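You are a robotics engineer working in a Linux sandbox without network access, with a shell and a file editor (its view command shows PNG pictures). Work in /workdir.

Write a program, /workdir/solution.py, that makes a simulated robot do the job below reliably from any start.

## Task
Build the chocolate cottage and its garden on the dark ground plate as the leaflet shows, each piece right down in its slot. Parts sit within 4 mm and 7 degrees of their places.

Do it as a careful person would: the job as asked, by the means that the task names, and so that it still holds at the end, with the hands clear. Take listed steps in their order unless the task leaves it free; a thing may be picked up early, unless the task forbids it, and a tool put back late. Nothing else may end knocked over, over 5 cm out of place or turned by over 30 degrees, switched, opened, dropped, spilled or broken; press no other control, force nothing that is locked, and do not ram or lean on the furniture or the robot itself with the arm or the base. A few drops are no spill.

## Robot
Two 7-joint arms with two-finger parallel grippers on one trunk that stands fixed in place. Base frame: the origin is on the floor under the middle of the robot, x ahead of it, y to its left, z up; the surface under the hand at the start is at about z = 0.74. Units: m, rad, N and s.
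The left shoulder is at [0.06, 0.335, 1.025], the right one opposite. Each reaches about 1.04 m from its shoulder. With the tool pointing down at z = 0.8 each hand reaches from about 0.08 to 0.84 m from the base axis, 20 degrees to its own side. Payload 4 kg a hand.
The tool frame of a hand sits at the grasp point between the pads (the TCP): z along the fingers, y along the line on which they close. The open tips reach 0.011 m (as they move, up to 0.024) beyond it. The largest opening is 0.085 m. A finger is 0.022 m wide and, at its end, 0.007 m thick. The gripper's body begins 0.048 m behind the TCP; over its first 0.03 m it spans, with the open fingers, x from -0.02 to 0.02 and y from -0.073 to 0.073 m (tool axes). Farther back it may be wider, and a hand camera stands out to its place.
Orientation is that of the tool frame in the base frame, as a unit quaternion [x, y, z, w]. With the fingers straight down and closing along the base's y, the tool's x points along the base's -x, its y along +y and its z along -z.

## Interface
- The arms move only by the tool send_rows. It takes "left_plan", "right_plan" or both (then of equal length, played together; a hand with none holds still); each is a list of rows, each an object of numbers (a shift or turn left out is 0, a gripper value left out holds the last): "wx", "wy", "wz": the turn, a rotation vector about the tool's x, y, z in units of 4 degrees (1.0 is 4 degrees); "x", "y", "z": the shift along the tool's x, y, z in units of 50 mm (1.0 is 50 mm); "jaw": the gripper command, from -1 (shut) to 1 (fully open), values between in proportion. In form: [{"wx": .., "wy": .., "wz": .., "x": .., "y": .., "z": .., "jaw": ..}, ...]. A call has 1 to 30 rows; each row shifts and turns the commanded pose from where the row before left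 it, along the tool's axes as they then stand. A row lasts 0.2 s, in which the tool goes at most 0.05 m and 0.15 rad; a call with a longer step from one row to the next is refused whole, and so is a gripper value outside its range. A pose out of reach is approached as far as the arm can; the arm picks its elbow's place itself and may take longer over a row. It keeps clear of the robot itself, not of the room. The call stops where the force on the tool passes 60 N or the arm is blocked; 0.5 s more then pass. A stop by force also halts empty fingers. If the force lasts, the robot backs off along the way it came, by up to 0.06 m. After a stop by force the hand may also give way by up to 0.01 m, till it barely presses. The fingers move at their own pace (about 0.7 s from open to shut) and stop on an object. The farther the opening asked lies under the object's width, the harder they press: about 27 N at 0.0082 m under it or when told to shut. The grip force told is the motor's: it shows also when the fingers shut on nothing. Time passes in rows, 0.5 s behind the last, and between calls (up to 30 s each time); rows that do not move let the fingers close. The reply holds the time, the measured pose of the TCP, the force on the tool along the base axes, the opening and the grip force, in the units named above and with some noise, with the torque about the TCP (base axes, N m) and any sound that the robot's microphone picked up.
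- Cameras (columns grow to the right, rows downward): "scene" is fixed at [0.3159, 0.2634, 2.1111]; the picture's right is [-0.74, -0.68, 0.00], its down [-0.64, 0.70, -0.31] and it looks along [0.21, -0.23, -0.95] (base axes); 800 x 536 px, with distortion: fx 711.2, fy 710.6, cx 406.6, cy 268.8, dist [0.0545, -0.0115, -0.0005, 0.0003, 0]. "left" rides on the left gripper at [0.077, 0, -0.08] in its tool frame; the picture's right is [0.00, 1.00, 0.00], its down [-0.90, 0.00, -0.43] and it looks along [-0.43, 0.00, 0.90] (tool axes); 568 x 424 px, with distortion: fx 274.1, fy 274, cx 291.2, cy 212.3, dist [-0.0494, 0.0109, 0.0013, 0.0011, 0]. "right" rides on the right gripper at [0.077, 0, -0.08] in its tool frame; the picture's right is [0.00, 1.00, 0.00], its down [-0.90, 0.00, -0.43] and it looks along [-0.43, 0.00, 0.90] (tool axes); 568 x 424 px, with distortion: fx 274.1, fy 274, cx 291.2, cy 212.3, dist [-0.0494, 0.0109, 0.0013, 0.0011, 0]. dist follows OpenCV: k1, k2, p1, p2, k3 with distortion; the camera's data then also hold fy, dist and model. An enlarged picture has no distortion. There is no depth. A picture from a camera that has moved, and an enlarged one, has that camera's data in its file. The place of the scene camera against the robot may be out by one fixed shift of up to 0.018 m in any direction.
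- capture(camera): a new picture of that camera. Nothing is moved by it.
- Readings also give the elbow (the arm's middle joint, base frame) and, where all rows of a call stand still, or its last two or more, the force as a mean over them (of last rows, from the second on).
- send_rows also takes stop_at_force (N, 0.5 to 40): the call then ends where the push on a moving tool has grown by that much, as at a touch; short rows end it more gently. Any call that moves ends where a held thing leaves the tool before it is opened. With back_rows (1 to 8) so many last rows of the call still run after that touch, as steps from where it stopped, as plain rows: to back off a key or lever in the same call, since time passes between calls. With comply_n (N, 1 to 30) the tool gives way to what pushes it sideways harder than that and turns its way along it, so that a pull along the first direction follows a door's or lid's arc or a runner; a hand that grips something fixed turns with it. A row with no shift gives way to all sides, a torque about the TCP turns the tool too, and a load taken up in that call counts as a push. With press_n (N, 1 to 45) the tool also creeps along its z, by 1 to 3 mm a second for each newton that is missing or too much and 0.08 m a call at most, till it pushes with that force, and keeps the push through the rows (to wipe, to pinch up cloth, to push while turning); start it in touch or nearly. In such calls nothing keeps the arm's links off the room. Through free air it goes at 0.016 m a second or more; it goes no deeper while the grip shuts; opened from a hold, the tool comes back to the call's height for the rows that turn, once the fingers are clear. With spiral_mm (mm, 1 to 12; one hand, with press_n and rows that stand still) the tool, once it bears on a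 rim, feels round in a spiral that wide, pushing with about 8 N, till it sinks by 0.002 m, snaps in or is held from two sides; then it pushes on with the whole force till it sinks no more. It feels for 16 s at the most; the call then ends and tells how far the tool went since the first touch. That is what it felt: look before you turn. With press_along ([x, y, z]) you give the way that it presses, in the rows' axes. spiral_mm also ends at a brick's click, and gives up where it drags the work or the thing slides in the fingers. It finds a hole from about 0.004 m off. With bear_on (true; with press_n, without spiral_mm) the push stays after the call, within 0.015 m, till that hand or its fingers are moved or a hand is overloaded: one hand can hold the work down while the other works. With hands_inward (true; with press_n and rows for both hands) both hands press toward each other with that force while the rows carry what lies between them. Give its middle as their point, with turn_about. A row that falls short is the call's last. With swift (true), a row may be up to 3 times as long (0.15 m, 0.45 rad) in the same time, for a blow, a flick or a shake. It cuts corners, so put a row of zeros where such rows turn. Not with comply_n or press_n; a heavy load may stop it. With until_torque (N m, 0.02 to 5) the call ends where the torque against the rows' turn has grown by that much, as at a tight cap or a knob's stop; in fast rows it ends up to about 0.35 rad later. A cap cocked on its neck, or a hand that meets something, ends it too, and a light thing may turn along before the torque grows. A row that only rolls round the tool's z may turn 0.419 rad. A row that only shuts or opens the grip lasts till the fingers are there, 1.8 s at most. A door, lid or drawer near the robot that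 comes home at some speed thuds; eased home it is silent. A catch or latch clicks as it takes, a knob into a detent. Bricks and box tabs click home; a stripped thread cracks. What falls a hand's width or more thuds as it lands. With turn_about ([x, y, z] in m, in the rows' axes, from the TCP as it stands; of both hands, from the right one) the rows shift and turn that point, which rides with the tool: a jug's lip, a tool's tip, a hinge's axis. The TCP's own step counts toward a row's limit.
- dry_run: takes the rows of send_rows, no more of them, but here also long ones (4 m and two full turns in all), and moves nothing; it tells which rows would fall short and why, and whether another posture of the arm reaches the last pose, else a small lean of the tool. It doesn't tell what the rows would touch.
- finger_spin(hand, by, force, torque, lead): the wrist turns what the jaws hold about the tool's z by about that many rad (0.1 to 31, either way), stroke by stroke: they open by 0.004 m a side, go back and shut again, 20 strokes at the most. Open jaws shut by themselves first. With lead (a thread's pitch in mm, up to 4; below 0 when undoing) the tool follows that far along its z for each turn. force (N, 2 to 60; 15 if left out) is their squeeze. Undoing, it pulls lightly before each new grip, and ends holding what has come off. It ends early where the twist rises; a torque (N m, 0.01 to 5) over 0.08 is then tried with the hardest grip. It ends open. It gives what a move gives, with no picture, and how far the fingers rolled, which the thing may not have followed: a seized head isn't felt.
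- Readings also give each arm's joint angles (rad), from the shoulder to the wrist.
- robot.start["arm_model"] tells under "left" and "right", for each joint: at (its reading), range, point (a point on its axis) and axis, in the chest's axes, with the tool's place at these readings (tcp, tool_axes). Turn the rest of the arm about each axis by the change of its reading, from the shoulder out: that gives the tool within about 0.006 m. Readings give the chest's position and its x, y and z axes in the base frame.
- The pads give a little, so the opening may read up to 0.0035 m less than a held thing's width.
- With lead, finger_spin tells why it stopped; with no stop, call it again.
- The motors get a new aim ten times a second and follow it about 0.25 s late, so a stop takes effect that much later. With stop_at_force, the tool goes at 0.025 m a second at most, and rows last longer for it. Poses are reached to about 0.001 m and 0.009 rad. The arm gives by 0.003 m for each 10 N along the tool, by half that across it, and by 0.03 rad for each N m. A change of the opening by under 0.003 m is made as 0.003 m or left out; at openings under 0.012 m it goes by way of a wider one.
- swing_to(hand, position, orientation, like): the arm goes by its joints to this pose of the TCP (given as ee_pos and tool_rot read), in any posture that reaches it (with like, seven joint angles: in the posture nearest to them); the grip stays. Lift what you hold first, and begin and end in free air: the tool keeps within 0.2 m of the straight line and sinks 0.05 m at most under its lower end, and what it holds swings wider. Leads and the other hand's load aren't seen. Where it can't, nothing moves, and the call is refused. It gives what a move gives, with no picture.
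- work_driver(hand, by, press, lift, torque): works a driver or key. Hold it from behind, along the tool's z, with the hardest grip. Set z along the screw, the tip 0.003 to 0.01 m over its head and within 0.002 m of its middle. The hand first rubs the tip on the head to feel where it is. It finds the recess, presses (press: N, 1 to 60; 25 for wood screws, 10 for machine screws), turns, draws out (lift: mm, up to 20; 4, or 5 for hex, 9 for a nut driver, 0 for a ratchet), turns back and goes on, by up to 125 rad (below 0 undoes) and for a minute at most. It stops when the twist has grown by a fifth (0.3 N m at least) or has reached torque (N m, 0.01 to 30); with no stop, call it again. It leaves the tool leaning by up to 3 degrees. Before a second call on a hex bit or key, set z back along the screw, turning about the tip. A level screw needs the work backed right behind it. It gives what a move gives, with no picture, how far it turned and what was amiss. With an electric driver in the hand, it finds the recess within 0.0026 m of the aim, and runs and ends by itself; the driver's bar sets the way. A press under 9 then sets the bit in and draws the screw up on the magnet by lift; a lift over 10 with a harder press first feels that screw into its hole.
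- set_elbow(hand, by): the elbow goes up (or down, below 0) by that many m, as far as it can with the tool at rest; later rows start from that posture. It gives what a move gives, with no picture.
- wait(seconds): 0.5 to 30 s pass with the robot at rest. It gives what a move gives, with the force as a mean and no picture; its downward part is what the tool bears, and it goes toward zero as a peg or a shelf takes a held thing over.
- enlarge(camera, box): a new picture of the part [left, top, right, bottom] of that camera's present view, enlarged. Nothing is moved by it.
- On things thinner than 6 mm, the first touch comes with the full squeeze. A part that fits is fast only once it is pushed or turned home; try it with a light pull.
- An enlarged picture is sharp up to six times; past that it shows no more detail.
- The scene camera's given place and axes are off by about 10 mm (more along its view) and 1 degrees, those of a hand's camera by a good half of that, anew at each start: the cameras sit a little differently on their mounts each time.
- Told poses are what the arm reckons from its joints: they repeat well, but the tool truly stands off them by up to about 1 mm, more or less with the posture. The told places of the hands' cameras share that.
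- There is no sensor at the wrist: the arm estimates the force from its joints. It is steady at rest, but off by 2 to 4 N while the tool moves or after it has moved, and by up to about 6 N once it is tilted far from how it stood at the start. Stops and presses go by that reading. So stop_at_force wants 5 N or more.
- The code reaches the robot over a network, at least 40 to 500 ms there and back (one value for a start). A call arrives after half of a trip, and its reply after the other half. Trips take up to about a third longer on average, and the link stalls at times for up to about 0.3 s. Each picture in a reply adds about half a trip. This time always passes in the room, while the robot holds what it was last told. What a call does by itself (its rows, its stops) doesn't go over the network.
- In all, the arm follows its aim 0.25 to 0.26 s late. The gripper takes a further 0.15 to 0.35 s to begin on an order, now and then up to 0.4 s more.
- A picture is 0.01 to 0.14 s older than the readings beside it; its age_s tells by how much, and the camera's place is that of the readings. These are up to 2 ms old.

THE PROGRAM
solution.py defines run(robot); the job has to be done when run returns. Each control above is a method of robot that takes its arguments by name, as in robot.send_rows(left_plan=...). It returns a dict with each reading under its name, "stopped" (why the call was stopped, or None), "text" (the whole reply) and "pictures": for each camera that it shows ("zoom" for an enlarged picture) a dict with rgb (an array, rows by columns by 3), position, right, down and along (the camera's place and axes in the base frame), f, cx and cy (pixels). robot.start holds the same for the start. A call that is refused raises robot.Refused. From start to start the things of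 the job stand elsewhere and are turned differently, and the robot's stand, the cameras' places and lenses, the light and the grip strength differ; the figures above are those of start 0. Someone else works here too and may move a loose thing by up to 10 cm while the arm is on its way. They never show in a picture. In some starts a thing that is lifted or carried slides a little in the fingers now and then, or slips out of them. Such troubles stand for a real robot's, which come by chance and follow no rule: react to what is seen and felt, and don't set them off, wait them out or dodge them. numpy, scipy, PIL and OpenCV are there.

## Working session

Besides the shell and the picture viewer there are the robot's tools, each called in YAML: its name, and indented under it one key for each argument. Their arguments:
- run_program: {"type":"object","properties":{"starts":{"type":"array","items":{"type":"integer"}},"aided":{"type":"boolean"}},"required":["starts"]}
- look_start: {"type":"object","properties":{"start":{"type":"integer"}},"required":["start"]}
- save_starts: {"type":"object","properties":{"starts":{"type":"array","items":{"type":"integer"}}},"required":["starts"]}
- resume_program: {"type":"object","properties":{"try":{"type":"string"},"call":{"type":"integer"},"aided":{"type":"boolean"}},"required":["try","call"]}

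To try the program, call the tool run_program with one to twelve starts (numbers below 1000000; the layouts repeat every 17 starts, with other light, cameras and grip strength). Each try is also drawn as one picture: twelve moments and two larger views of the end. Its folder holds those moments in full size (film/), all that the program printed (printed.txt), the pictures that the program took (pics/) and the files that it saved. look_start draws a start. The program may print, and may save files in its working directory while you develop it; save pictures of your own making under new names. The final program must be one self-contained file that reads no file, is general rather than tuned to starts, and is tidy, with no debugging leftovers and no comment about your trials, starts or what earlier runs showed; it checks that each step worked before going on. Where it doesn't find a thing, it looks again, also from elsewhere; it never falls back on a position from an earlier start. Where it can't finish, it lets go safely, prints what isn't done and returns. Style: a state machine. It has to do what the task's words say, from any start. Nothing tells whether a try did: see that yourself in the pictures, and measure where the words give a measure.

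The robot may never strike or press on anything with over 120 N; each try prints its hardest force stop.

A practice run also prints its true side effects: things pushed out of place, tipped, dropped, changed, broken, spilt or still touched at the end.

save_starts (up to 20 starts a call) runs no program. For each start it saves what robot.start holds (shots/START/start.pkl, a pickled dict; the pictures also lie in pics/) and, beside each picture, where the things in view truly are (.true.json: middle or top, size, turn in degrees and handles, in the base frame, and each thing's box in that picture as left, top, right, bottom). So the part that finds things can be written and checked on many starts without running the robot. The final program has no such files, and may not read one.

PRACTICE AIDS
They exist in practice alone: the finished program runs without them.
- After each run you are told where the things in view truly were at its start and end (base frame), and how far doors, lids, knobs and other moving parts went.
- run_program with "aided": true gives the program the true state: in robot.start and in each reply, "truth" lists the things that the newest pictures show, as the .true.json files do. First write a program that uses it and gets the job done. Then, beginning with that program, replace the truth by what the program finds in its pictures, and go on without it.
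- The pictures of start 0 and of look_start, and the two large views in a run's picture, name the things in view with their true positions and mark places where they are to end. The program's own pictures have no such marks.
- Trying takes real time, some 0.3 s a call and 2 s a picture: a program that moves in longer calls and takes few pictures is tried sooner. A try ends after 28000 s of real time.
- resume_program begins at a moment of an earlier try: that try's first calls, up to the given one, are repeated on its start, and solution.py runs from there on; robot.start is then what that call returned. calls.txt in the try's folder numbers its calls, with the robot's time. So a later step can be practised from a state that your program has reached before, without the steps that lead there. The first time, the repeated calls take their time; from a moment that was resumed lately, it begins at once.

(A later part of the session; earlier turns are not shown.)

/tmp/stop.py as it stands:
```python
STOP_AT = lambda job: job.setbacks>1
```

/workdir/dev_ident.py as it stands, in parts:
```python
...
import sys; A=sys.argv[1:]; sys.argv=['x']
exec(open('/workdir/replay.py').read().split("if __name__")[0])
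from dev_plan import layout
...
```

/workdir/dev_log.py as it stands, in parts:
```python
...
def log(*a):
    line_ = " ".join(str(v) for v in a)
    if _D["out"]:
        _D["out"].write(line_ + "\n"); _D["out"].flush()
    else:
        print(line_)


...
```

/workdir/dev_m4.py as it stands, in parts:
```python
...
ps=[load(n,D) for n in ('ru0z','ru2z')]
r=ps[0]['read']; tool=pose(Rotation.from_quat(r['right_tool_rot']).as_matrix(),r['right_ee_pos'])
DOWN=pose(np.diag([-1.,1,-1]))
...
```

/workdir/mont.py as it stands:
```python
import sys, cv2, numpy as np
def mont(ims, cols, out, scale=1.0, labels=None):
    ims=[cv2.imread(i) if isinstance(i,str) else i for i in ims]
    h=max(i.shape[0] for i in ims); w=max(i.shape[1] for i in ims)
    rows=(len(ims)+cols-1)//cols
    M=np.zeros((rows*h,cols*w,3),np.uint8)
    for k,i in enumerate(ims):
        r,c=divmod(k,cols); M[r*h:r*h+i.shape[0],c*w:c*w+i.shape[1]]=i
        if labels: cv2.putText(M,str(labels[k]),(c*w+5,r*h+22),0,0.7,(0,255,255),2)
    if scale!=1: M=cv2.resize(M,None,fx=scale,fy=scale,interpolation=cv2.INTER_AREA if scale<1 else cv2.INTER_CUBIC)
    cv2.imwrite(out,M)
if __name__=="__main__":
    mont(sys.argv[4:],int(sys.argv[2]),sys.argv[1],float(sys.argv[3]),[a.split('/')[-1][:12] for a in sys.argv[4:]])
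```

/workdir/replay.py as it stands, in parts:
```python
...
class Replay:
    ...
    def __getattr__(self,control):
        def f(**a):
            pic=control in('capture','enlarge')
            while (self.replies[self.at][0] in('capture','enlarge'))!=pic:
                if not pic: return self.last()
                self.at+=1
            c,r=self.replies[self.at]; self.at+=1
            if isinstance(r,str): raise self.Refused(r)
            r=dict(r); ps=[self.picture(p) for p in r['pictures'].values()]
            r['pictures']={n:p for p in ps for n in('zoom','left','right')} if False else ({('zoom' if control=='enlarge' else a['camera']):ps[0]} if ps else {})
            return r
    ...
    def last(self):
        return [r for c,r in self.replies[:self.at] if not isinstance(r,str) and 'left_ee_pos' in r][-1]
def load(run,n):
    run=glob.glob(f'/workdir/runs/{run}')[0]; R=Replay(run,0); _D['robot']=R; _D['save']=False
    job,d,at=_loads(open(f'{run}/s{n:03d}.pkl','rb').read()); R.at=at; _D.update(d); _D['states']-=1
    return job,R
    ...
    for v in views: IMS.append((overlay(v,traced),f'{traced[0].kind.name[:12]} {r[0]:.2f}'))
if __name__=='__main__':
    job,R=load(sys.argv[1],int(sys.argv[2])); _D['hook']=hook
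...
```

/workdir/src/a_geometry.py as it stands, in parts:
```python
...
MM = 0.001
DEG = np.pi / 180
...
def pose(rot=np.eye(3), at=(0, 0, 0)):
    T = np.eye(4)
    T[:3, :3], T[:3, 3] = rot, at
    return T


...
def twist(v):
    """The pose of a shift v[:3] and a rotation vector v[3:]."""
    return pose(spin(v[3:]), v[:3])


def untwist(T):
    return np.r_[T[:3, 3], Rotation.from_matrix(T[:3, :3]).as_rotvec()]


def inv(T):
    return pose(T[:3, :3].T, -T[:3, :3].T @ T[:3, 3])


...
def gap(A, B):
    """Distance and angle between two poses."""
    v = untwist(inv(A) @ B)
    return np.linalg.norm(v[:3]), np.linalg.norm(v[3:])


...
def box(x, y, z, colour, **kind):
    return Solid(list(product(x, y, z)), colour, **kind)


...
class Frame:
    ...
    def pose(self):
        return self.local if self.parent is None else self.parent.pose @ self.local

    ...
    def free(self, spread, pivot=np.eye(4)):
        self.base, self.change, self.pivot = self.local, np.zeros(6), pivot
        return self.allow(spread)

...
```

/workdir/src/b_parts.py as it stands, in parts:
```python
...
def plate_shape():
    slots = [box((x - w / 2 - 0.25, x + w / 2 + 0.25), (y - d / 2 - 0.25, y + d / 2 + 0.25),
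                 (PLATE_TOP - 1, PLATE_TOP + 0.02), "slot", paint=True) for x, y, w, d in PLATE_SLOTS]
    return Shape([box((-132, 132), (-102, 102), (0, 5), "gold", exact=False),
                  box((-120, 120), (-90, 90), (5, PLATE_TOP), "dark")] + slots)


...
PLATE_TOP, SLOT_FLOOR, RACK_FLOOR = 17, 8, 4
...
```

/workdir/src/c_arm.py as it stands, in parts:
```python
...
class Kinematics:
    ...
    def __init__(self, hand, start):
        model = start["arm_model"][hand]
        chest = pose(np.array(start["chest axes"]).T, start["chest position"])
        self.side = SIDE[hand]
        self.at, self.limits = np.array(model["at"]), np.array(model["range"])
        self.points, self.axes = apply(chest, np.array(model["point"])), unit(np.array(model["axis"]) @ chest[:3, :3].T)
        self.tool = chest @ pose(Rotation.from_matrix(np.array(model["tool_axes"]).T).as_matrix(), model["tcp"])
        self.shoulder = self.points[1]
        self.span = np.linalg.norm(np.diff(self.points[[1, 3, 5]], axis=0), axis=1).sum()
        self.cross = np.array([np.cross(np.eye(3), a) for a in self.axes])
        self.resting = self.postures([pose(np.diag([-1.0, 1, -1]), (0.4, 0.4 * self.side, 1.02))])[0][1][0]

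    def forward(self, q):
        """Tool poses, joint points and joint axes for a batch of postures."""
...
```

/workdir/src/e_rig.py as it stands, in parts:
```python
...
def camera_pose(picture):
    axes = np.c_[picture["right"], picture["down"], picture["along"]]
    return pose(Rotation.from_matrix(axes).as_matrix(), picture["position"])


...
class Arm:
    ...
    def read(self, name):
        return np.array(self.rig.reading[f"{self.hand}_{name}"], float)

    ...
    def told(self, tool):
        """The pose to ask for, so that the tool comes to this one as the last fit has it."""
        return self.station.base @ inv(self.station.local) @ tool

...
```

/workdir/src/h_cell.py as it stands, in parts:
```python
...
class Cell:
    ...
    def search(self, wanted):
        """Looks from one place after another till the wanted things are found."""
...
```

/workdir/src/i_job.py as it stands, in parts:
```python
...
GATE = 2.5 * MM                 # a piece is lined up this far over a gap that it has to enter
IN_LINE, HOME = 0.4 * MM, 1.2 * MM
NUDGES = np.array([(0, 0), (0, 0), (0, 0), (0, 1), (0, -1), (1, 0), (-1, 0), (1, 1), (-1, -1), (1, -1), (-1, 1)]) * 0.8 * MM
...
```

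```bash
cd /workdir; cat > /tmp/t3.py <<'E'
import sys; sys.argv=['x']
exec(open('/workdir/replay.py').read().split("if __name__")[0])
u=np.repeat([MM,DEG],3)
job,R=load('011_start1',6); A=job.cell.arms
for c,r in R.replies[R.at-3:R.at+36]:
    if isinstance(r,str): continue
    if 'left_ee_pos' in r:
        job.cell.rig.reading=r
        print(c,r['time_s'],'L',np.array(r['left_ee_pos'])*1000,'fk',A['left'].model.forward(A['left'].joints)[0][0][:3,3]*1000,'R',np.array(r['right_ee_pos'])*1000,r['right_tool_rot'],np.array(r['chest position'])*1000)
    for p in r['pictures'].values():
        for h,arm in A.items():
            T=camera_pose(p)@inv(arm.nominal)
            if gap(T,arm.tool)[0]<0.02: print('      cam',h,T[:3,3]*1000, r.get('time_s'))
E
python3 /tmp/t3.py
```

```text
swing_to 144.1 L [763.4   8.7 878.9] fk [763.17   9.46 878.93] R [628.4 -54.  933.1] [-0.166, 0.94, 0.051, 0.294] [  -0.2    0.2 1024.8]
      cam left [763.09   7.82 879.01] None
      cam right [628.57 -54.37 932.83] None
send_rows 146.0 L [763.3   7.1 879.1] fk [762.71   6.75 879.61] R [628.6 -54.5 932.8] [-0.165, 0.94, 0.051, 0.294] [  -0.2    0.2 1024.8]
send_rows 148.4 L [763.3   6.  850.8] fk [762.48   5.94 850.74] R [628.6 -54.5 932.8] [-0.165, 0.94, 0.051, 0.294] [  -0.2    0.2 1024.8]
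send_rows 149.3 L [762.9   6.9 851.2] fk [762.36   7.01 851.9 ] R [628.6 -54.5 932.8] [-0.165, 0.94, 0.051, 0.294] [  -0.2    0.2 1024.8]
      cam left [762.34   5.71 851.02] None
      cam right [628.58 -54.49 932.71] None
send_rows 151.2 L [763.7   6.2 851.2] fk [763.7    7.21 851.05] R [628.6 -54.5 932.8] [-0.165, 0.94, 0.051, 0.294] [  -0.2    0.2 1024.8]
      cam left [762.84   4.93 850.23] None
      cam right [628.58 -54.49 932.71] None
send_rows 153.1 L [762.4   5.5 850.2] fk [761.81   5.14 850.71] R [628.6 -54.5 932.8] [-0.165, 0.94, 0.051, 0.294] [  -0.2    0.2 1024.8]
      cam left [762.16   4.53 850.17] None
      cam right [628.58 -54.49 932.71] None
send_rows 154.9 L [762.5   7.1 849.8] fk [761.65   7.46 848.67] R [628.5 -54.5 932.8] [-0.165, 0.94, 0.051, 0.294] [  -0.2    0.2 1024.8]
      cam left [762.29   5.68 849.59] None
      cam right [628.57 -54.48 932.71] None
send_rows 156.8 L [763.4   6.1 851.2] fk [763.14   5.63 850.98] R [628.6 -54.5 932.8] [-0.165, 0.94, 0.051, 0.294] [  -0.2    0.2 1024.8]
      cam left [762.91   5.12 850.75] None
      cam right [628.58 -54.49 932.71] None
send_rows 158.6 L [762.9   5.9 850.7] fk [762.94   6.56 850.44] R [628.6 -54.5 932.8] [-0.165, 0.94, 0.051, 0.294] [  -0.2    0.2 1024.8]
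      cam left [762.27   4.75 850.16] None
      cam right [628.57 -54.48 932.71] None
send_rows 162.3 L [763.    5.9 942.2] fk [762.8    6.28 942.66] R [628.6 -54.5 932.8] [-0.165, 0.94, 0.051, 0.294] [  -0.2    0.2 1024.8]
send_rows 163.6 L [763.4   7.3 879.7] fk [763.21   7.36 879.68] R [628.5 -54.5 932.8] [-0.165, 0.94, 0.051, 0.294] [  -0.2    0.2 1024.8]
      cam left [762.59   5.86 879.49] None
      cam right [628.57 -54.49 932.71] None
send_rows 165.8 L [762.7   5.4 879. ] fk [762.44   5.19 879.15] R [628.6 -54.5 932.8] [-0.165, 0.94, 0.051, 0.294] [  -0.2    0.2 1024.8]
send_rows 168.1 L [762.4   7.5 850.8] fk [762.39   8.23 850.83] R [628.6 -54.5 932.8] [-0.165, 0.94, 0.051, 0.294] [  -0.2    0.2 1024.8]
send_rows 169.0 L [762.8   6.1 850.6] fk [762.5    6.24 850.47] R [628.6 -54.5 932.8] [-0.165, 0.94, 0.051, 0.294] [  -0.2    0.2 1024.8]
      cam left [762.4    5.35 850.3 ] None
      cam right [628.58 -54.49 932.71] None
send_rows 170.9 L [762.8   6.3 850.7] fk [762.5    6.24 850.47] R [628.6 -54.5 932.8] [-0.165, 0.94, 0.051, 0.294] [  -0.2    0.2 1024.8]
      cam left [762.39   5.44 850.3 ] None
      cam right [628.58 -54.49 932.71] None
send_rows 172.7 L [762.8   6.8 850.8] fk [762.5    7.52 850.15] R [628.6 -54.4 932.8] [-0.165, 0.94, 0.051, 0.294] [  -0.2    0.2 1024.8]
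      cam left [762.38   5.72 850.7 ] None
      cam right [628.58 -54.49 932.71] None
send_rows 174.7 L [763.2   6.3 850.8] fk [763.37   7.18 849.98] R [628.6 -54.5 932.8] [-0.165, 0.94, 0.051, 0.294] [  -0.2    0.2 1024.8]
```

```bash
cd /workdir; python3 - <<'E'
p='src/e_rig.py'; s=open(p).read()
s=s.replace("return self.station.base @ inv(self.station.local) @ tool","return self.tool @ inv(self.station.local) @ tool")
open(p,'w').write(s)
E
tail -32 runs/011_start0/log.txt | cut -c1-170; grep -n "==" runs/011_start0/log.txt | head -8; sed -n '1,/== 2/p' runs/011_start0/log.txt | grep -v send_ | cut -c1-120 | tail -75
```

```text
      agree gable 0.93 n113 pic81
    MEASURE h 10.3 stray 1.31 off [-1.05 -0.73 10.29 -0.12  0.02 -0.07] inhand [-0.09  0.02  0.2   0.01 -0.06 -0.07] plate [722.05 -71.6  -95.34]
   189 send_ l n2  [699.2 -51.6 837.8] F [-2.  0. -1.] open 8.0 26.5 t 306  
      agree ground plate 0.96 n539 pic83 [-0.3 -0.1 -0.7 -0.  -0.   0. ] [ 0.  -0.1 -0.2  0.   0.   0. ]
      agree gable 0.97 n118 pic83
    MEASURE h 11.1 stray 1.34 off [-0.84 -1.   11.07 -0.14 -0.05 -0.06] inhand [-0.07  0.06 -0.02  0.06  0.01 -0.09] plate [721.99 -71.64 -95.34]
   192 send_ l n1  [698.9 -52.1 837.9] F [-2.  0. -1.] open 8.0 26.3 t 308  
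      agree ground plate 0.96 n541 pic85 [-0.3 -0.2 -0.7 -0.  -0.   0. ] [ 0.1 -0.2 -0.3  0.   0.   0. ]
      agree gable 0.97 n118 pic85
    MEASURE h 11.3 stray 1.02 off [ 0.34 -0.85 11.31  0.24 -0.28 -0.15] inhand [-0.06  0.   -0.02  0.01 -0.07  0.01] plate [721.95 -71.61 -95.35]
   195 send_ l n1  [698.9 -52.4 837.6] F [-2.  0. -2.] open 8.0 26.7 t 310  
      agree ground plate 0.97 n539 pic87 [-0.3 -0.2 -0.8 -0.  -0.   0. ] [ 0.1 -0.1 -0.4  0.   0.   0. ]
      agree gable 0.95 n119 pic87
    MEASURE h 11.2 stray 0.98 off [ 0.25 -0.88 11.17  0.22 -0.25 -0.09] inhand [ 0.02  0.04 -0.09  0.   -0.1  -0.06] plate [721.98 -71.57 -95.36]
== 24 INSERT [front gable] call 197 t 310 cpu 37
   198 send_ l n7  [698.4 -52.9 835.1] F [-1.  1.  0.] open 8.0 26.5 t 313 STOP stopped in row 6 (left hand): the force on the tool changed by as much as was asked; the c
      agree ground plate 0.95 n510 pic89 [-0.3 -0.2 -0.9 -0.  -0.1  0. ] [ 0.   0.  -0.5  0.   0.   0. ]
      agree gable 0.96 n108 pic89
    MEASURE h 8.9 stray 1.56 off [ 0.68 -1.37  8.84  0.25 -0.15 -0.04] inhand [ 0.14  0.07 -0.21  0.04 -0.17 -0.09] plate [722.12 -71.56 -95.38]
== 25 ALIGN [front gable] call 200 t 313 cpu 37
   201 send_ l n2  [698.1 -51.7 836.8] F [-1.  0. -0.] open 8.0 27.1 t 315  
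      agree ground plate 0.96 n464 pic91 [-0.2 -0.1 -0.8  0.  -0.1  0. ] [-0.1  0.1 -0.5  0.   0.   0.1]
      agree gable 0.97 n119 pic91
    MEASURE h 10.9 stray 2.57 off [-0.03 -2.53 10.66 -0.14  0.08  0.16] inhand [ 0.15  0.08 -0.53 -0.02 -0.11 -0.18] plate [722.48 -71.4  -95.51]
   204 send_ l n1  [698.8 -53.  836.9] F [-1.  0. -1.] open 8.0 26.9 t 316  
      agree ground plate 0.89 n114 pic93 [-0.3  0.2 -0.1 -0.1 -0.  -0. ] [-0.   0.4 -0.5 -0.1  0.   0.1]
      agree gable 0.95 n120 pic93
    MEASURE h 11.9 stray 1.83 off [-0.33 -0.89 11.08 -0.04  0.21 -0.59] inhand [ 1.1   0.01 -1.03  0.03 -0.16 -0.01] plate [722.02 -71.79 -94.82]
   207 send_ l n1  [699.  -52.5 836.9] F [-1. -0. -1.] open 8.0 26.9 t 318  
      agree ground plate 0.59 n37 pic95 [-0.3 -1.4 -0.3  0.2 -0.1  0. ] [ 1.1  1.2 -0.2 -0.2  0.2  0.1]
  SETBACK the plate is not where it was
== 26 RECOVER [front gable] call 209 t 318 cpu 38
1:== 1 SURVEY [back gable] call 0 t 0 cpu 0
89:== 2 CHOOSE [back gable] call 53 t 111 cpu 13
91:== 3 LOCATE [back gable] call 53 t 111 cpu 24
97:== 4 PICK [back gable] call 55 t 126 cpu 24
107:== 5 HAND_OVER [back gable] call 64 t 144 cpu 24
122:== 6 CARRY [back gable] call 79 t 171 cpu 24
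133:== 7 ALIGN [back gable] call 88 t 192 cpu 25
160:== 8 RECOVER [back gable] call 107 t 205 cpu 27
      agree ground plate 0.28 n316 pic4 [ 0.1  0.9 10.5  0.3 -0.2 -0. ]
      agree ground plate 0.85 n318 pic4 [ 1.3  1.7  9.6  0.5 -0.5  0. ]
      agree ground plate 0.27 n318 pic4 [ 1.6  0.2 11.2  0.3 -0.2  0. ]
      agree ground plate 0.84 n321 pic4 [ 2.8  1.  10.3  0.5 -0.4  0.1]
   7 swing l n0  [624.9 330.4 985.2] F [-0. -1. -1.] open 85.3 0.0 t 10  dq 0.03
      agree ground plate 0.24 n377 pic7 [ 0.3  3.6 -4.5  0.3 -0.   0. ]
      agree ground plate 0.84 n393 pic7 [ 5.7  1.1  9.9  0.4 -0.6 -0.3]
      agree ground plate 0.24 n375 pic7 [ 1.5  3.5 -4.3  0.2 -0.   0.1]
      agree ground plate 0.85 n396 pic7 [ 7.3  0.5  9.7  0.4 -0.6 -0.2]
   12 swing l n0  [719.2 257.8 958.5] F [-2.  1. -2.] open 85.3 0.0 t 17  dq 0.07
      agree ground plate 0.37 n315 pic9 [-0.1  4.9 -6.5  0.3  0.  -0.4]
      agree ground plate 0.91 n309 pic9 [-0.6  5.3 -7.6  0.3  0.1 -0.4]
      agree ground plate 0.40 n317 pic9 [ 1.6  3.3 -5.9  0.5 -0.1 -0.3]
      agree ground plate 0.91 n309 pic9 [ 0.3  4.1 -8.6  0.4  0.1 -0.2]
   15 swing l n0  [640.1 -57.3 916.1] F [0. 0. 1.] open 85.3 0.0 t 21  dq 0.01
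      agree ground plate 0.87 n248 pic10 [ 0.8  4.1 -8.1  0.1  0.1 -0.3]
   17 swing l n0  [ 621.  -118.7  898.8] F [ 0.  0. -0.] open 85.3 0.0 t 24  dq 0.01
      agree ground plate 0.95 n238 pic11 [-0.9  3.4 -7.8  0.1  0.1 -0.4]
   21 swing l n0  [619.4 -20.1 926.6] F [-0.  0.  0.] open 85.3 0.0 t 34  dq 0.04
      agree ground plate 0.97 n237 pic12 [-3.6  1.3 -8.3  0.2  0.4 -0.3]
   24 swing l n0  [694.7  37.4 898.6] F [-1.  0.  0.] open 85.3 0.1 t 43  dq 0.09
      agree ground plate 0.89 n233 pic13 [ 3.1  2.6 -8.5  0.2  0.  -0.5]
   26 swing l n0  [ 399.6  400.2 1020.1] F [0. 0. 0.] open 85.3 0.0 t 47  dq 0.07
   27 swing r n0  [669.2 -80.5 927.2] F [-1. -0. -1.] open 85.3 0.1 t 49  dq 0.06
      agree ground plate 0.95 n275 pic14 [ 1.5 -3.4  7.6  0.4 -0.8  0.1]
   29 swing r n0  [621.3 -22.9 898.3] F [-1. -0.  1.] open 85.3 0.1 t 54  dq 0.07
      agree ground plate 1.00 n260 pic15 [ 3.  -4.3  7.3  0.4 -0.8  0.1]
   31 swing r n0  [ 573.8 -139.7  976.4] F [-0.  0. -1.] open 85.3 0.1 t 60  dq 0.05
      agree ground plate 0.96 n254 pic16 [ 2.5 -5.3  7.6  0.3 -0.8  0.2]
   36 swing r n0  [ 694.2 -181.4  897.7] F [-2.  2. -0.] open 85.3 0.1 t 72  dq 0.02
      agree ground plate 0.83 n233 pic17 [-0.1 -4.7  6.8  0.3 -0.8  0.2]
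   38 swing r n0  [ 400.1 -400.4 1020. ] F [ 0.  3. -1.] open 85.3 0.0 t 76  dq 0.07
   39 swing l n0  [611.6 359.4 969.3] F [-1.  0.  0.] open 85.3 0.0 t 88  dq 0.03
      agree house rack 0.29 n418 pic19 [-0.1  0.1 -0.3  0.  -0.  -0. ]
      agree house rack 0.96 n367 pic19 [-0.3  0.2 -0.8 -0.   0.   0. ]
      agree house rack 0.29 n419 pic19 [-0.1  0.1 -0.3  0.  -0.  -0. ]
      agree house rack 0.96 n367 pic19 [-0.3  0.2 -0.8 -0.   0.   0. ]
      agree roof 0.43 n151 pic20
      agree roof 0.45 n114 pic20
      agree roof 0.51 n125 pic20
      agree roof 0.50 n126 pic20
      agree roof 0.42 n151 pic20
      agree roof 0.53 n125 pic20
      agree roof 0.43 n151 pic21
      agree roof 0.44 n151 pic21
      agree roof 0.51 n126 pic21
      agree roof 0.54 n125 pic21
      agree roof 0.43 n151 pic21
      agree roof 0.54 n125 pic21
      agree chimney top 1.00 n62 pic22
   45 swing r n0  [ 608.7 -365.4  984.9] F [-2.  1. -1.] open 85.3 0.2 t 104  dq 0.03
      agree garden rack 0.51 n305 pic24 [ 0.1  0.  -0.1  0.  -0.1  0. ]
      agree garden rack 0.96 n251 pic24 [ 0.1  0.1 -0.2  0.  -0.   0. ]
      agree garden rack 0.51 n305 pic24 [ 0.   0.  -0.1  0.  -0.1 -0. ]
      agree garden rack 0.96 n251 pic24 [ 0.1  0.1 -0.2  0.  -0.   0. ]
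      agree roof 0.99 n146 pic25
      agree roof 0.61 n181 pic25
      agree roof 0.99 n146 pic25
      agree roof 1.00 n137 pic26
      agree roof 0.72 n159 pic26
      agree roof 1.00 n137 pic26
      agree roof 0.72 n159 pic26
      agree wafer roll 0.99 n82 pic27
   51 swing l n0  [721.5 253.5 950.5] F [-1.  1. -0.] open 85.3 0.0 t 111  dq 0.04
      agree toadstool hat 0.96 n49 pic29
    ground plate [721.9 -71.9 748.5] yaw -95.4 tilt 0.0
    house rack [642.1 275.3 746. ] yaw -81.8 tilt 0.0
    garden rack [ 607.1 -327.8  746. ] yaw -98.2 tilt 0.0
    roof [ 789.7 -274.4  748.7] yaw -93.3 tilt 0.0
    roof [ 832.8 -380.4  748.7] yaw -111.3 tilt 0.0
    wafer roll [ 726.2 -507.7  745.5] yaw 61.3 tilt 90.0
    toadstool hat [802.1 166.7 749.6] yaw -0.2 tilt 0.0
    chimney top [788.7 294.  749.1] yaw -0.3 tilt 0.0
    level 0.7399753299537685 [-0.48  2.24 -9.17  0.16  0.21 -0.51] [ 1.38 -5.44  6.4   0.28 -0.74 -0.02]
== 2 CHOOSE [back gable] call 53 t 111 cpu 13
```

```bash
cd /workdir; python3 replay.py 011_start0 25 1 | cut -c1-150; cp v/o1.png v/a.png; cp v/o2.png v/b.png; python3 replay.py 011_start0 1 1 | tail -1
```

```text
== 25 ALIGN [front gable] call 200 t 0 cpu 1
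   201 send_ l n2  [698.1 -51.7 836.8] F [-1.  0. -0.] open 8.0 27.1 t 315  
      agree ground plate 0.96 n464 pic91 [-0.2 -0.1 -0.8  0.  -0.1  0. ] [-0.1  0.1 -0.5  0.   0.   0.1]
      agree gable 0.97 n119 pic91
    MEASURE h 10.9 stray 2.57 off [-0.03 -2.53 10.66 -0.14  0.08  0.16] inhand [ 0.15  0.08 -0.53 -0.02 -0.11 -0.18] plate [722.48 -71.4  -95.51]
   204 send_ l n1  [698.8 -53.  836.9] F [-1.  0. -1.] open 8.0 26.9 t 316  
      agree ground plate 0.89 n114 pic93 [-0.3  0.2 -0.1 -0.1 -0.  -0. ] [-0.   0.4 -0.5 -0.1  0.   0.1]
      agree gable 0.95 n120 pic93
    MEASURE h 11.9 stray 1.83 off [-0.33 -0.89 11.08 -0.04  0.21 -0.59] inhand [ 1.1   0.01 -1.03  0.03 -0.16 -0.01] plate [722.02 -71.79 -94.82]
   207 send_ l n1  [699.  -52.5 836.9] F [-1. -0. -1.] open 8.0 26.9 t 318  
      agree ground plate 0.59 n37 pic95 [-0.3 -1.4 -0.3  0.2 -0.1  0. ] [ 1.1  1.2 -0.2 -0.2  0.2  0.1]
  SETBACK the plate is not where it was
ENDED Setback('the plate is not where it was')
10 overlays
54 overlays
```

View /workdir/v/a.png

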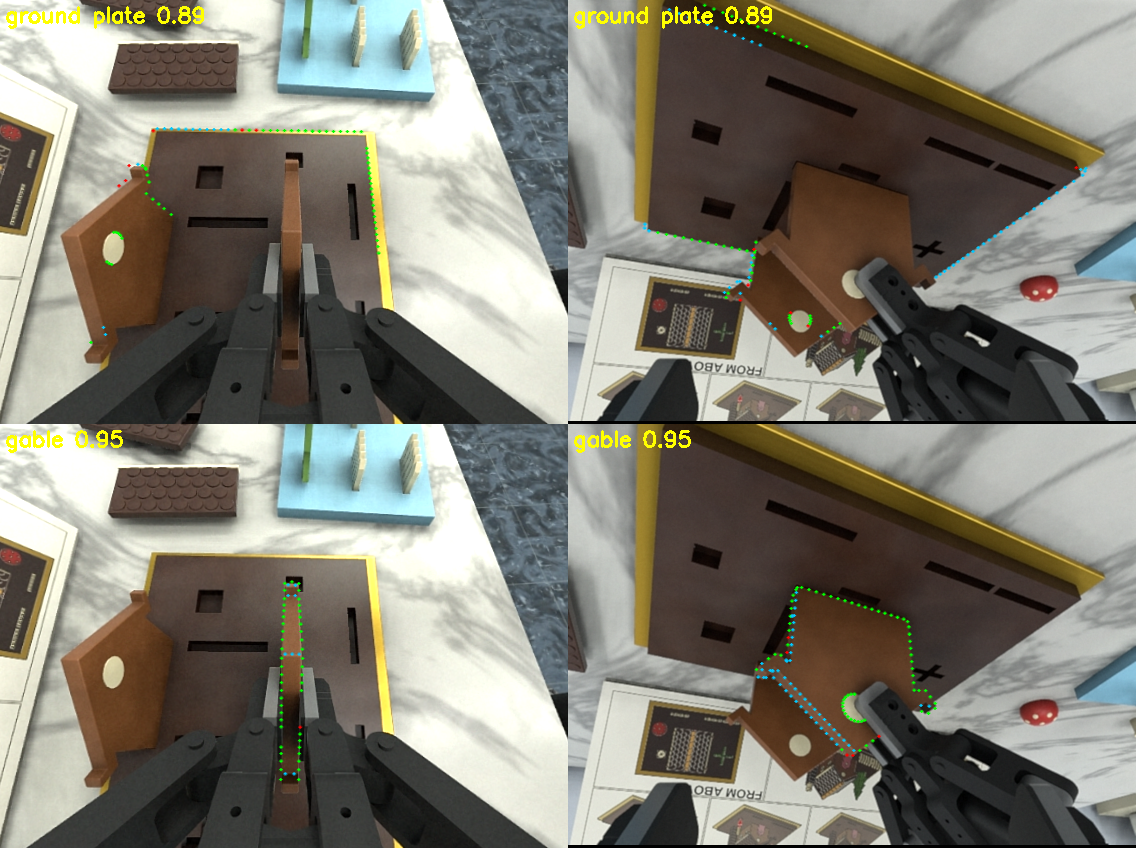

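View /workdir/v/o4.png

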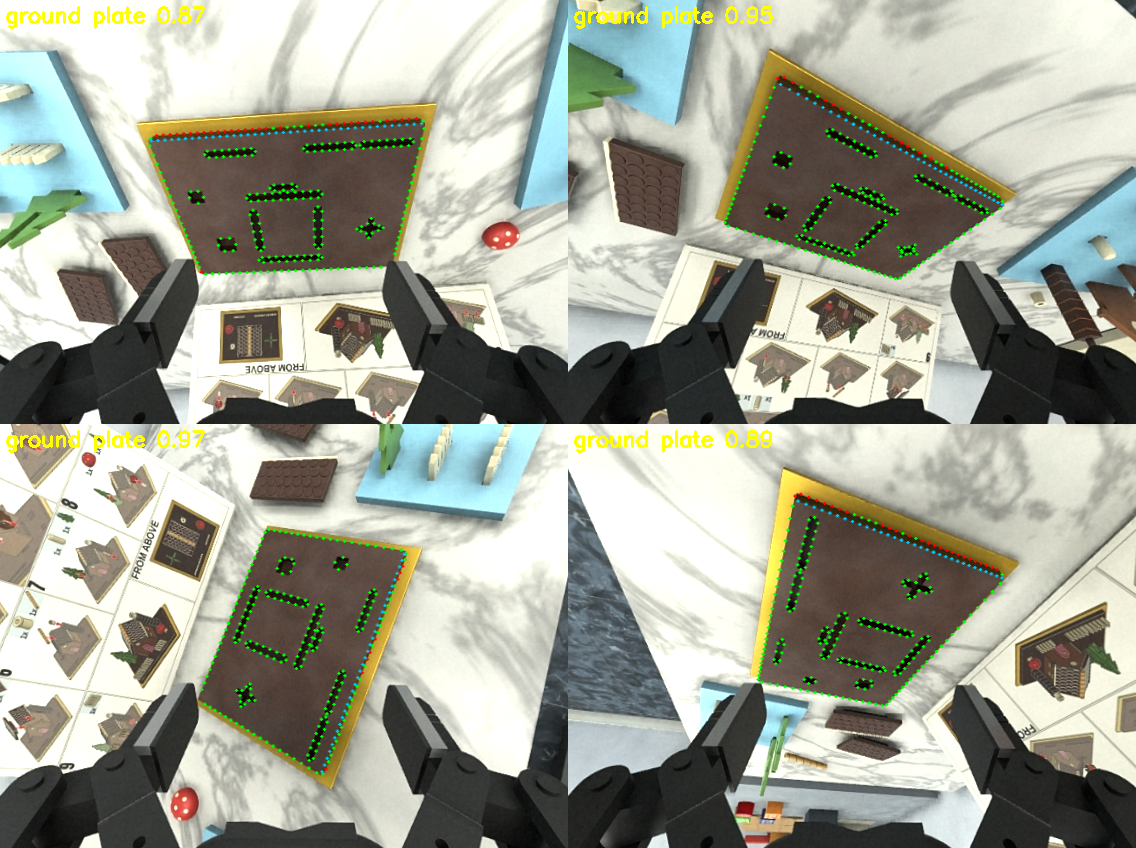

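```bash
cd /workdir; python3 - <<'E'
p='src/a_geometry.py'; s=open(p).read()
s=s.replace('''def inv(T):
    return pose(T[:3, :3].T, -T[:3, :3].T @ T[:3, 3])
''','''def inv(T):
    return np.linalg.inv(T)
''')
s=s.replace('''        self.base, self.change, self.pivot = self.local, np.zeros(6), pivot
''','''        self.base, self.change, self.pivot = twist(untwist(self.local)), np.zeros(6), pivot
''')
open(p,'w').write(s)
p='src/b_parts.py'; s=open(p).read()
s=s.replace('''                  box((-120, 120), (-90, 90), (5, PLATE_TOP), "dark")] + slots)''','''                  box((-120, 120), (-90, 90), (5, PLATE_TOP - 3), "dark", exact=False),
                  box((-120, 120), (-90, 90), (PLATE_TOP - 3, PLATE_TOP), "dark")] + slots)''')
open(p,'w').write(s)
p='src/i_job.py'; s=open(p).read()
s=s.replace("IN_LINE, HOME = 0.4 * MM, 1.2 * MM","IN_LINE, HOME = 0.6 * MM, 1.2 * MM")
open(p,'w').write(s)
E
python3 replay.py 011_start0 6 2 | cut -c1-150 | grep -v send_ | head; python3 build.py dev_log.py /tmp/stop.py
```

```text
== 6 CARRY [back gable] call 79 t 0 cpu 1
   82 swing r n0  [ 740.4 -113.2 1023.6] F [-2.  2. -2.] open 7.5 27.1 t 181  dq 0.02
   85 swing l n0  [681.8  -6.2 945. ] F [-1.  0. -0.] open 85.3 0.0 t 191  dq 0.01
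      agree ground plate 0.99 n504 pic34 [-0.3  0.4  0.3 -0.  -0.  -0. ] [ 0.3  0.4 -0.  -0.   0.   0. ]
      agree gable 0.91 n144 pic34
    MEASURE h 40.5 stray 2.51 off [ 2.4   0.7  40.47  0.68 -0.06  0.04] inhand [ 0.37 -0.63 -0.96  0.03  0.05 -0.7 ] plate [721.92 -71.87 -95.35]
== 7 ALIGN [back gable] call 88 t 192 cpu 2
      agree ground plate 0.89 n490 pic36 [-0.2  0.4  0.3 -0.  -0.  -0. ] [ 0.2  0.3 -0.  -0.   0.   0. ]
      agree gable 0.90 n129 pic36
    MEASURE h 11.7 stray 0.86 off [-0.04  0.81 11.75  0.18  0.33  0.07] inhand [ 0.33 -0.59 -1.06  0.09  0.19 -0.65] plate [721.78 -71.86 -95.35]
2038 lines
```

View /workdir/v/o1.png

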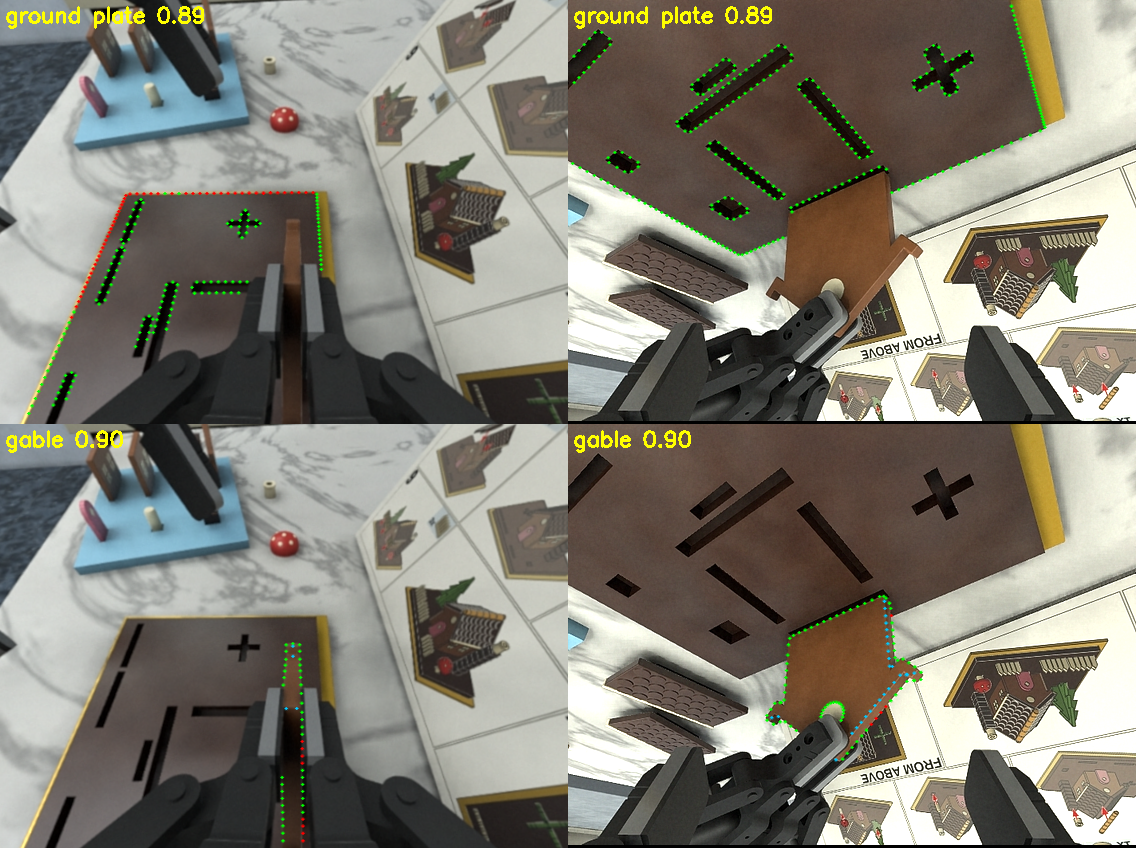

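run_program:
  starts: [0,1,3]
  aided: true

```text
start 0: the program ran to its end; ended at 440 s after 230 calls; force stops 0; side effects: ct stack is still touched; picture: runs/012_start0/film.png
truly, at the start (base frame, m): chocolate ground plate middle [0.722, -0.071, 0.748], turned -95.0 degrees; chocolate gable middle [0.709, 0.341, 0.792], turned -82.0 degrees; chocolate gable middle [0.66, 0.334, 0.792], turned -82.0 degrees; chocolate side wall middle [0.61, 0.327, 0.775], turned -82.0 degrees; chocolate side wall middle [0.561, 0.32, 0.775], turned -82.0 degrees; pink chocolate door middle [0.578, 0.201, 0.77], turned -82.0 degrees; chocolate chimney middle [0.711, 0.22, 0.799], turned -82.0 degrees; toadstool stalk middle [0.642, 0.21, 0.76], turned -82.0 degrees; lower tree half middle [0.662, -0.295, 0.787], turned -98.0 degrees; upper tree half middle [0.65, -0.384, 0.794], turned -98.0 degrees; chocolate fence middle [0.613, -0.288, 0.762], turned -98.0 degrees; chocolate fence middle [0.6, -0.377, 0.762], turned -98.0 degrees; chocolate fence middle [0.563, -0.281, 0.762], turned -98.0 degrees; chocolate roof middle [0.789, -0.274, 0.749], turned -93.0 degrees; chocolate roof middle [0.832, -0.379, 0.749], turned -111.0 degrees; wafer roll middle [0.726, -0.507, 0.745], turned -119.0 degrees
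truly, at the end (base frame, m): chocolate ground plate middle [0.722, -0.071, 0.748], turned -95.0 degrees; chocolate gable middle [0.698, -0.074, 0.796], turned -95.0 degrees; chocolate gable middle [0.789, -0.083, 0.796], turned -96.0 degrees; chocolate side wall middle [0.747, -0.044, 0.779], turned -5.0 degrees; chocolate side wall middle [0.741, -0.112, 0.779], turned -6.0 degrees; pink chocolate door middle [0.578, 0.201, 0.77], turned -82.0 degrees; chocolate chimney middle [0.755, -0.152, 0.816], turned -95.0 degrees; toadstool stalk middle [0.642, 0.21, 0.76], turned -82.0 degrees; lower tree half middle [0.662, -0.295, 0.787], turned -98.0 degrees; upper tree half middle [0.65, -0.384, 0.794], turned -98.0 degrees; chocolate fence middle [0.613, -0.288, 0.762], turned -98.0 degrees; chocolate fence middle [0.6, -0.377, 0.762], turned -98.0 degrees; chocolate fence middle [0.563, -0.281, 0.762], turned -98.0 degrees; chocolate roof middle [0.789, -0.274, 0.749], turned -93.0 degrees; chocolate roof middle [0.832, -0.379, 0.749], turned -111.0 degrees; wafer roll middle [0.726, -0.507, 0.745], turned -119.0 degrees
The back gable is in its place.
The front gable is in its place.
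The right wall is in its place.
The left wall is in its place.
Setback in ALIGN: the chimney is not seen in the hand
Setback in ALIGN: the chimney is not seen in the hand
END t 439.4 calls 230 pics 79 cpu 40

start 1: the program ran to its end; ended at 426 s after 213 calls; force stops 0; side effects: ct stack is still touched; picture: runs/012_start1/film.png
truly, at the start (base frame, m): chocolate ground plate middle [0.705, -0.03, 0.748], turned -64.0 degrees; chocolate gable middle [0.7, 0.329, 0.792], turned -93.0 degrees; chocolate gable middle [0.65, 0.331, 0.792], turned -93.0 degrees; chocolate side wall middle [0.6, 0.334, 0.775], turned -93.0 degrees; chocolate side wall middle [0.55, 0.337, 0.775], turned -93.0 degrees; pink chocolate door middle [0.543, 0.217, 0.77], turned -93.0 degrees; chocolate chimney middle [0.678, 0.21, 0.799], turned -93.0 degrees; toadstool stalk middle [0.608, 0.214, 0.76], turned -93.0 degrees; lower tree half middle [0.677, -0.336, 0.787], turned -97.0 degrees; upper tree half middle [0.665, -0.426, 0.794], turned -97.0 degrees; chocolate fence middle [0.627, -0.33, 0.762], turned -97.0 degrees; chocolate fence middle [0.616, -0.419, 0.762], turned -97.0 degrees; chocolate fence middle [0.578, -0.324, 0.762], turned -97.0 degrees; chocolate roof middle [0.83, -0.28, 0.749], turned -86.0 degrees; chocolate roof middle [0.87, -0.384, 0.749], turned -97.0 degrees; wafer roll middle [0.785, -0.482, 0.745], turned -90.0 degrees
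truly, at the end (base frame, m): chocolate ground plate middle [0.705, -0.03, 0.748], turned -64.0 degrees; chocolate gable middle [0.686, -0.046, 0.796], turned 116.0 degrees; chocolate gable middle [0.769, -0.006, 0.796], turned -64.0 degrees; chocolate side wall middle [0.713, 0.005, 0.779], turned 25.0 degrees; chocolate side wall middle [0.742, -0.056, 0.779], turned -154.0 degrees; pink chocolate door middle [0.543, 0.217, 0.77], turned -93.0 degrees; chocolate chimney middle [0.775, -0.084, 0.922], turned -155.0 degrees; toadstool stalk middle [0.608, 0.214, 0.76], turned -93.0 degrees; lower tree half middle [0.677, -0.336, 0.787], turned -97.0 degrees; upper tree half middle [0.665, -0.426, 0.794], turned -97.0 degrees; chocolate fence middle [0.627, -0.33, 0.762], turned -97.0 degrees; chocolate fence middle [0.616, -0.419, 0.762], turned -97.0 degrees; chocolate fence middle [0.578, -0.324, 0.762], turned -97.0 degrees; chocolate roof middle [0.83, -0.28, 0.749], turned -86.0 degrees; chocolate roof middle [0.87, -0.384, 0.749], turned -97.0 degrees; wafer roll middle [0.785, -0.482, 0.745], turned -90.0 degrees
The back gable is in its place.
The front gable is in its place.
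The right wall is in its place.
The left wall is in its place.
Setback in ALIGN: the chimney is not seen in the hand
Setback in CARRY: the chimney is not seen in the hand
END t 425.4 calls 213 pics 78 cpu 40

start 3: the program ran to its end; ended at 247 s after 122 calls; force stops 0; side effects: ct side1 is still touched; picture: runs/012_start3/film.png
truly, at the start (base frame, m): chocolate ground plate middle [0.733, -0.051, 0.748], turned -79.0 degrees; chocolate gable middle [0.687, 0.321, 0.792], turned -86.0 degrees; chocolate gable middle [0.637, 0.318, 0.792], turned -86.0 degrees; chocolate side wall middle [0.587, 0.314, 0.775], turned -86.0 degrees; chocolate side wall middle [0.537, 0.31, 0.775], turned -86.0 degrees; pink chocolate door middle [0.546, 0.191, 0.77], turned -86.0 degrees; chocolate chimney middle [0.681, 0.201, 0.799], turned -86.0 degrees; toadstool stalk middle [0.611, 0.195, 0.76], turned -86.0 degrees; lower tree half middle [0.65, -0.273, 0.787], turned -81.0 degrees; upper tree half middle [0.665, -0.362, 0.794], turned -81.0 degrees; chocolate fence middle [0.601, -0.281, 0.762], turned -81.0 degrees; chocolate fence middle [0.616, -0.37, 0.762], turned -81.0 degrees; chocolate fence middle [0.552, -0.289, 0.762], turned -81.0 degrees; chocolate roof middle [0.778, -0.278, 0.749], turned -100.0 degrees; chocolate roof middle [0.792, -0.383, 0.749], turned -92.0 degrees; wafer roll middle [0.692, -0.506, 0.745], turned -71.0 degrees
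truly, at the end (base frame, m): chocolate ground plate middle [0.733, -0.051, 0.748], turned -79.0 degrees; chocolate gable middle [0.711, -0.061, 0.796], turned -78.0 degrees; chocolate gable middle [0.801, -0.043, 0.796], turned -79.0 degrees; chocolate side wall middle [0.587, 0.314, 0.775], turned -86.0 degrees; chocolate side wall middle [0.537, 0.31, 0.882], turned -86.0 degrees; pink chocolate door middle [0.546, 0.191, 0.77], turned -86.0 degrees; chocolate chimney middle [0.681, 0.201, 0.799], turned -86.0 degrees; toadstool stalk middle [0.611, 0.195, 0.76], turned -86.0 degrees; lower tree half middle [0.65, -0.273, 0.787], turned -81.0 degrees; upper tree half middle [0.665, -0.362, 0.794], turned -81.0 degrees; chocolate fence middle [0.601, -0.281, 0.762], turned -81.0 degrees; chocolate fence middle [0.616, -0.37, 0.762], turned -81.0 degrees; chocolate fence middle [0.552, -0.289, 0.762], turned -81.0 degrees; chocolate roof middle [0.778, -0.278, 0.749], turned -100.0 degrees; chocolate roof middle [0.792, -0.383, 0.749], turned -92.0 degrees; wafer roll middle [0.692, -0.506, 0.745], turned -71.0 degrees
The back gable is in its place.
The front gable is in its place.
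Setback in CARRY: the right arm finds no free way
Setback in CARRY: the right arm finds no free way
END t 246.9 calls 122 pics 42 cpu 22
```

```bash
cd /workdir; cat > sm.py <<'E'
"""sm.py RUN [from_state] [to_state]: compact log summary"""
import sys,re,glob
for run in sorted(glob.glob(f'/workdir/runs/{sys.argv[1]}')):
    a=int(sys.argv[2]) if len(sys.argv)>2 else 0; b=int(sys.argv[3]) if len(sys.argv)>3 else 9999
    print('#',run.split('/')[-1]); n=0; cur=''; ag=[]
    def flush():
        global cur
        if cur: print(cur)
        cur=''
    for l in open(run+'/log.txt'):
        l=l.rstrip(); m=re.match(r'== (\d+) (\w+) \[(.*)\] call (\d+) t (\d+)',l)
        if m: n=int(m[1])
        if not a<=n<=b: continue
        if m:
            if m[2]=='CHOOSE': flush(); cur=f'{n} {m[3]} t{m[5]}:'
            elif m[2] in('ALIGN','INSERT'): cur+=' '+m[2][0]
            elif m[2] in('RECOVER','SURVEY','INSPECT','GIVE_UP'): cur+=f' {n}{m[2]}'
        elif 'PLAN' in l: cur+=' '+re.sub(r'ight|eft|tilt |back |rise |cpu ','',l.strip()[5:])+' |'
        elif 'MEASURE' in l: m=re.search(r'h (\S+) stray (\S+)',l); cur+=f' {float(m[1]):.0f}/{float(m[2]):.1f}'
        elif 'SEAT' in l: cur+=' SEAT'+re.sub(r'\s+',' ',l[l.index('['):])
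        elif 'SETBACK' in l or 'REFUSED' in l: cur+=f' !!{n} '+l.strip()[:110]
        elif 'STOP' in l: cur+='*'
        elif 'Error' in l: cur+=' '+l
    flush()
E
python3 sm.py '012*'; python3 replay.py 012_start0 $(grep "==" runs/012_start0/log.txt | grep chimney | grep ALIGN | head -1 | cut -d' ' -f2) 1 | cut -c1-170
```

```text
# 012_start0
 1SURVEY
2 back gable t97: 4.6 l w8 45 0 132 -> r w8 60 0 40 9.2 | 40/2.1 A 12/0.5 I -1/0.7 SEAT[ 0.01 0.47 -0.62 0.16 -0.14 -0.19]
11 front gable t189: 1.8 l w8 45 0 132 -> l w8 45 0 116 0.7 | 115/1.3 A 11/0.7 I -0/0.3 SEAT[ 0.35 -0.17 -0.47 0.23 -0.16 -0.12]
19 right wall t250: 2.0 l w8 30 0 83 -> l w8 30 0 116 3.2 | 116/0.2 A 65/1.0 64/0.6 I 11/0.5 A I -0/0.3 SEAT[ 0.1 0.16 -0.21 -0. 0.09 -0.34]
29 left wall t318: 1.2 l w8 30 0 72 -> l w8 30 0 116 1.2 | 116/1.5 A 65/0.3 I 12/1.0 A 12/1.1 11/0.3 I -0/0.3 SEAT[-0.09 -0.07 -0.14 0.1 0.07 0.06]
39 chimney t382: 2.0 l w20 45 0 72 -> l w20 45 0 116 3.1 | 116/2.4 A !!43 SETBACK the chimney is not seen in the hand 44RECOVER
45 chimney t428: 1.5 l - -> l w20 45 0 116 0.0 | 115/1.3 A !!47 SETBACK the chimney is not seen in the hand 48RECOVER
# 012_start1
 1SURVEY
2 back gable t104: 0.9 l w8 30 0 132 -> l w8 30 0 40 2.0 | 40/2.1 A 12/0.6 I -0/0.3 SEAT[ 0.01 -0.03 -0.54 -0.4 0.03 -0.08]
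10 front gable t156: 1.2 l w8 15 0 132 -> l w8 15 0 116 0.8 | 115/1.6 A 12/0.4 I -0/0.3 SEAT[ 0.13 0.13 -0.44 0.53 0.18 0.13]
18 right wall t223: 2.3 r w8 45 0 83 -> r w8 45 0 116 5.1 | 115/1.4 A 64/0.6 I 10/0.8 A 12/0.6 I -0/0.2 SEAT[-0.07 0.8 -0.12 0.36 -0.12 -0.06]
28 left wall t296: 1.5 l w8 30 0 72 -> l w8 30 0 116 2.0 | 117/1.2 A 65/0.8 65/0.8 I 11/0.9 A 11/0.4 I -0/0.3 SEAT[-0.15 0.62 -0.08 0.38 0.36 -0.31]
38 chimney t376: 1.2 l w20 45 0 72 -> l w20 45 0 116 5.2 | 112/1.6 A 15/1.8 !!42 SETBACK the chimney is not seen in the hand 43RECOVER
44 chimney t424: 0.8 l - -> l w20 45 0 116 0.0 | !!45 SETBACK the chimney is not seen in the hand 46RECOVER
# 012_start3
 1SURVEY
2 back gable t103: 2.0 l w8 45 0 132 -> l w8 45 0 40 3.3 | 40/0.4 A 12/0.4 I -1/0.6 SEAT[ 0.2 -0.24 -0.59 0.02 -0.13 -0.08]
10 front gable t158: 1.0 l w8 30 0 132 -> l w8 30 0 116 0.4 | 116/1.9 A 11/0.2 I -1/0.6 SEAT[ 0.02 0.12 -0.52 0.19 0.01 0.34]
18 right wall t216: 2.3 r w8 45 0 83 -> r w8 45 0 116 5.2 | !!21 SETBACK the right arm finds no free way 22RECOVER
23 right wall t247: 0.6 r - -> r w8 45 0 116 0.0 | !!24 SETBACK the right arm finds no free way 25RECOVER
== 43 ALIGN [chimney] call 214 t 0 cpu 1
   215 send_ l n1  [ 737.4 -150.   969.1] F [-1. -1.  0.] open 19.5 20.6 t 416  
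   216 send_ l n27  [ 735.6 -150.1  864.8] F [-0. -0.  0.] open 19.5 20.9 t 422  
   217 send_ l n1  [ 737.5 -150.   865.2] F [ 0. -0.  0.] open 19.5 20.6 t 423  
   218 send_ l n1  [ 737.5 -150.1  865. ] F [ 0. -0.  0.] open 19.5 20.9 t 424  
      agree ground plate 0.90 n430 pic75 [-0.2 -0.6 -0.7  0.  -0.  -0. ] [ 0.2  0.  -0.4  0.   0.   0. ]
      agree chimney 0.59 n131 pic75
      agree chimney 0.59 n133 pic75
      agree chimney 0.65 n132 pic75
  SETBACK the chimney is not seen in the hand
ENDED Setback('the chimney is not seen in the hand')
8 overlays
```

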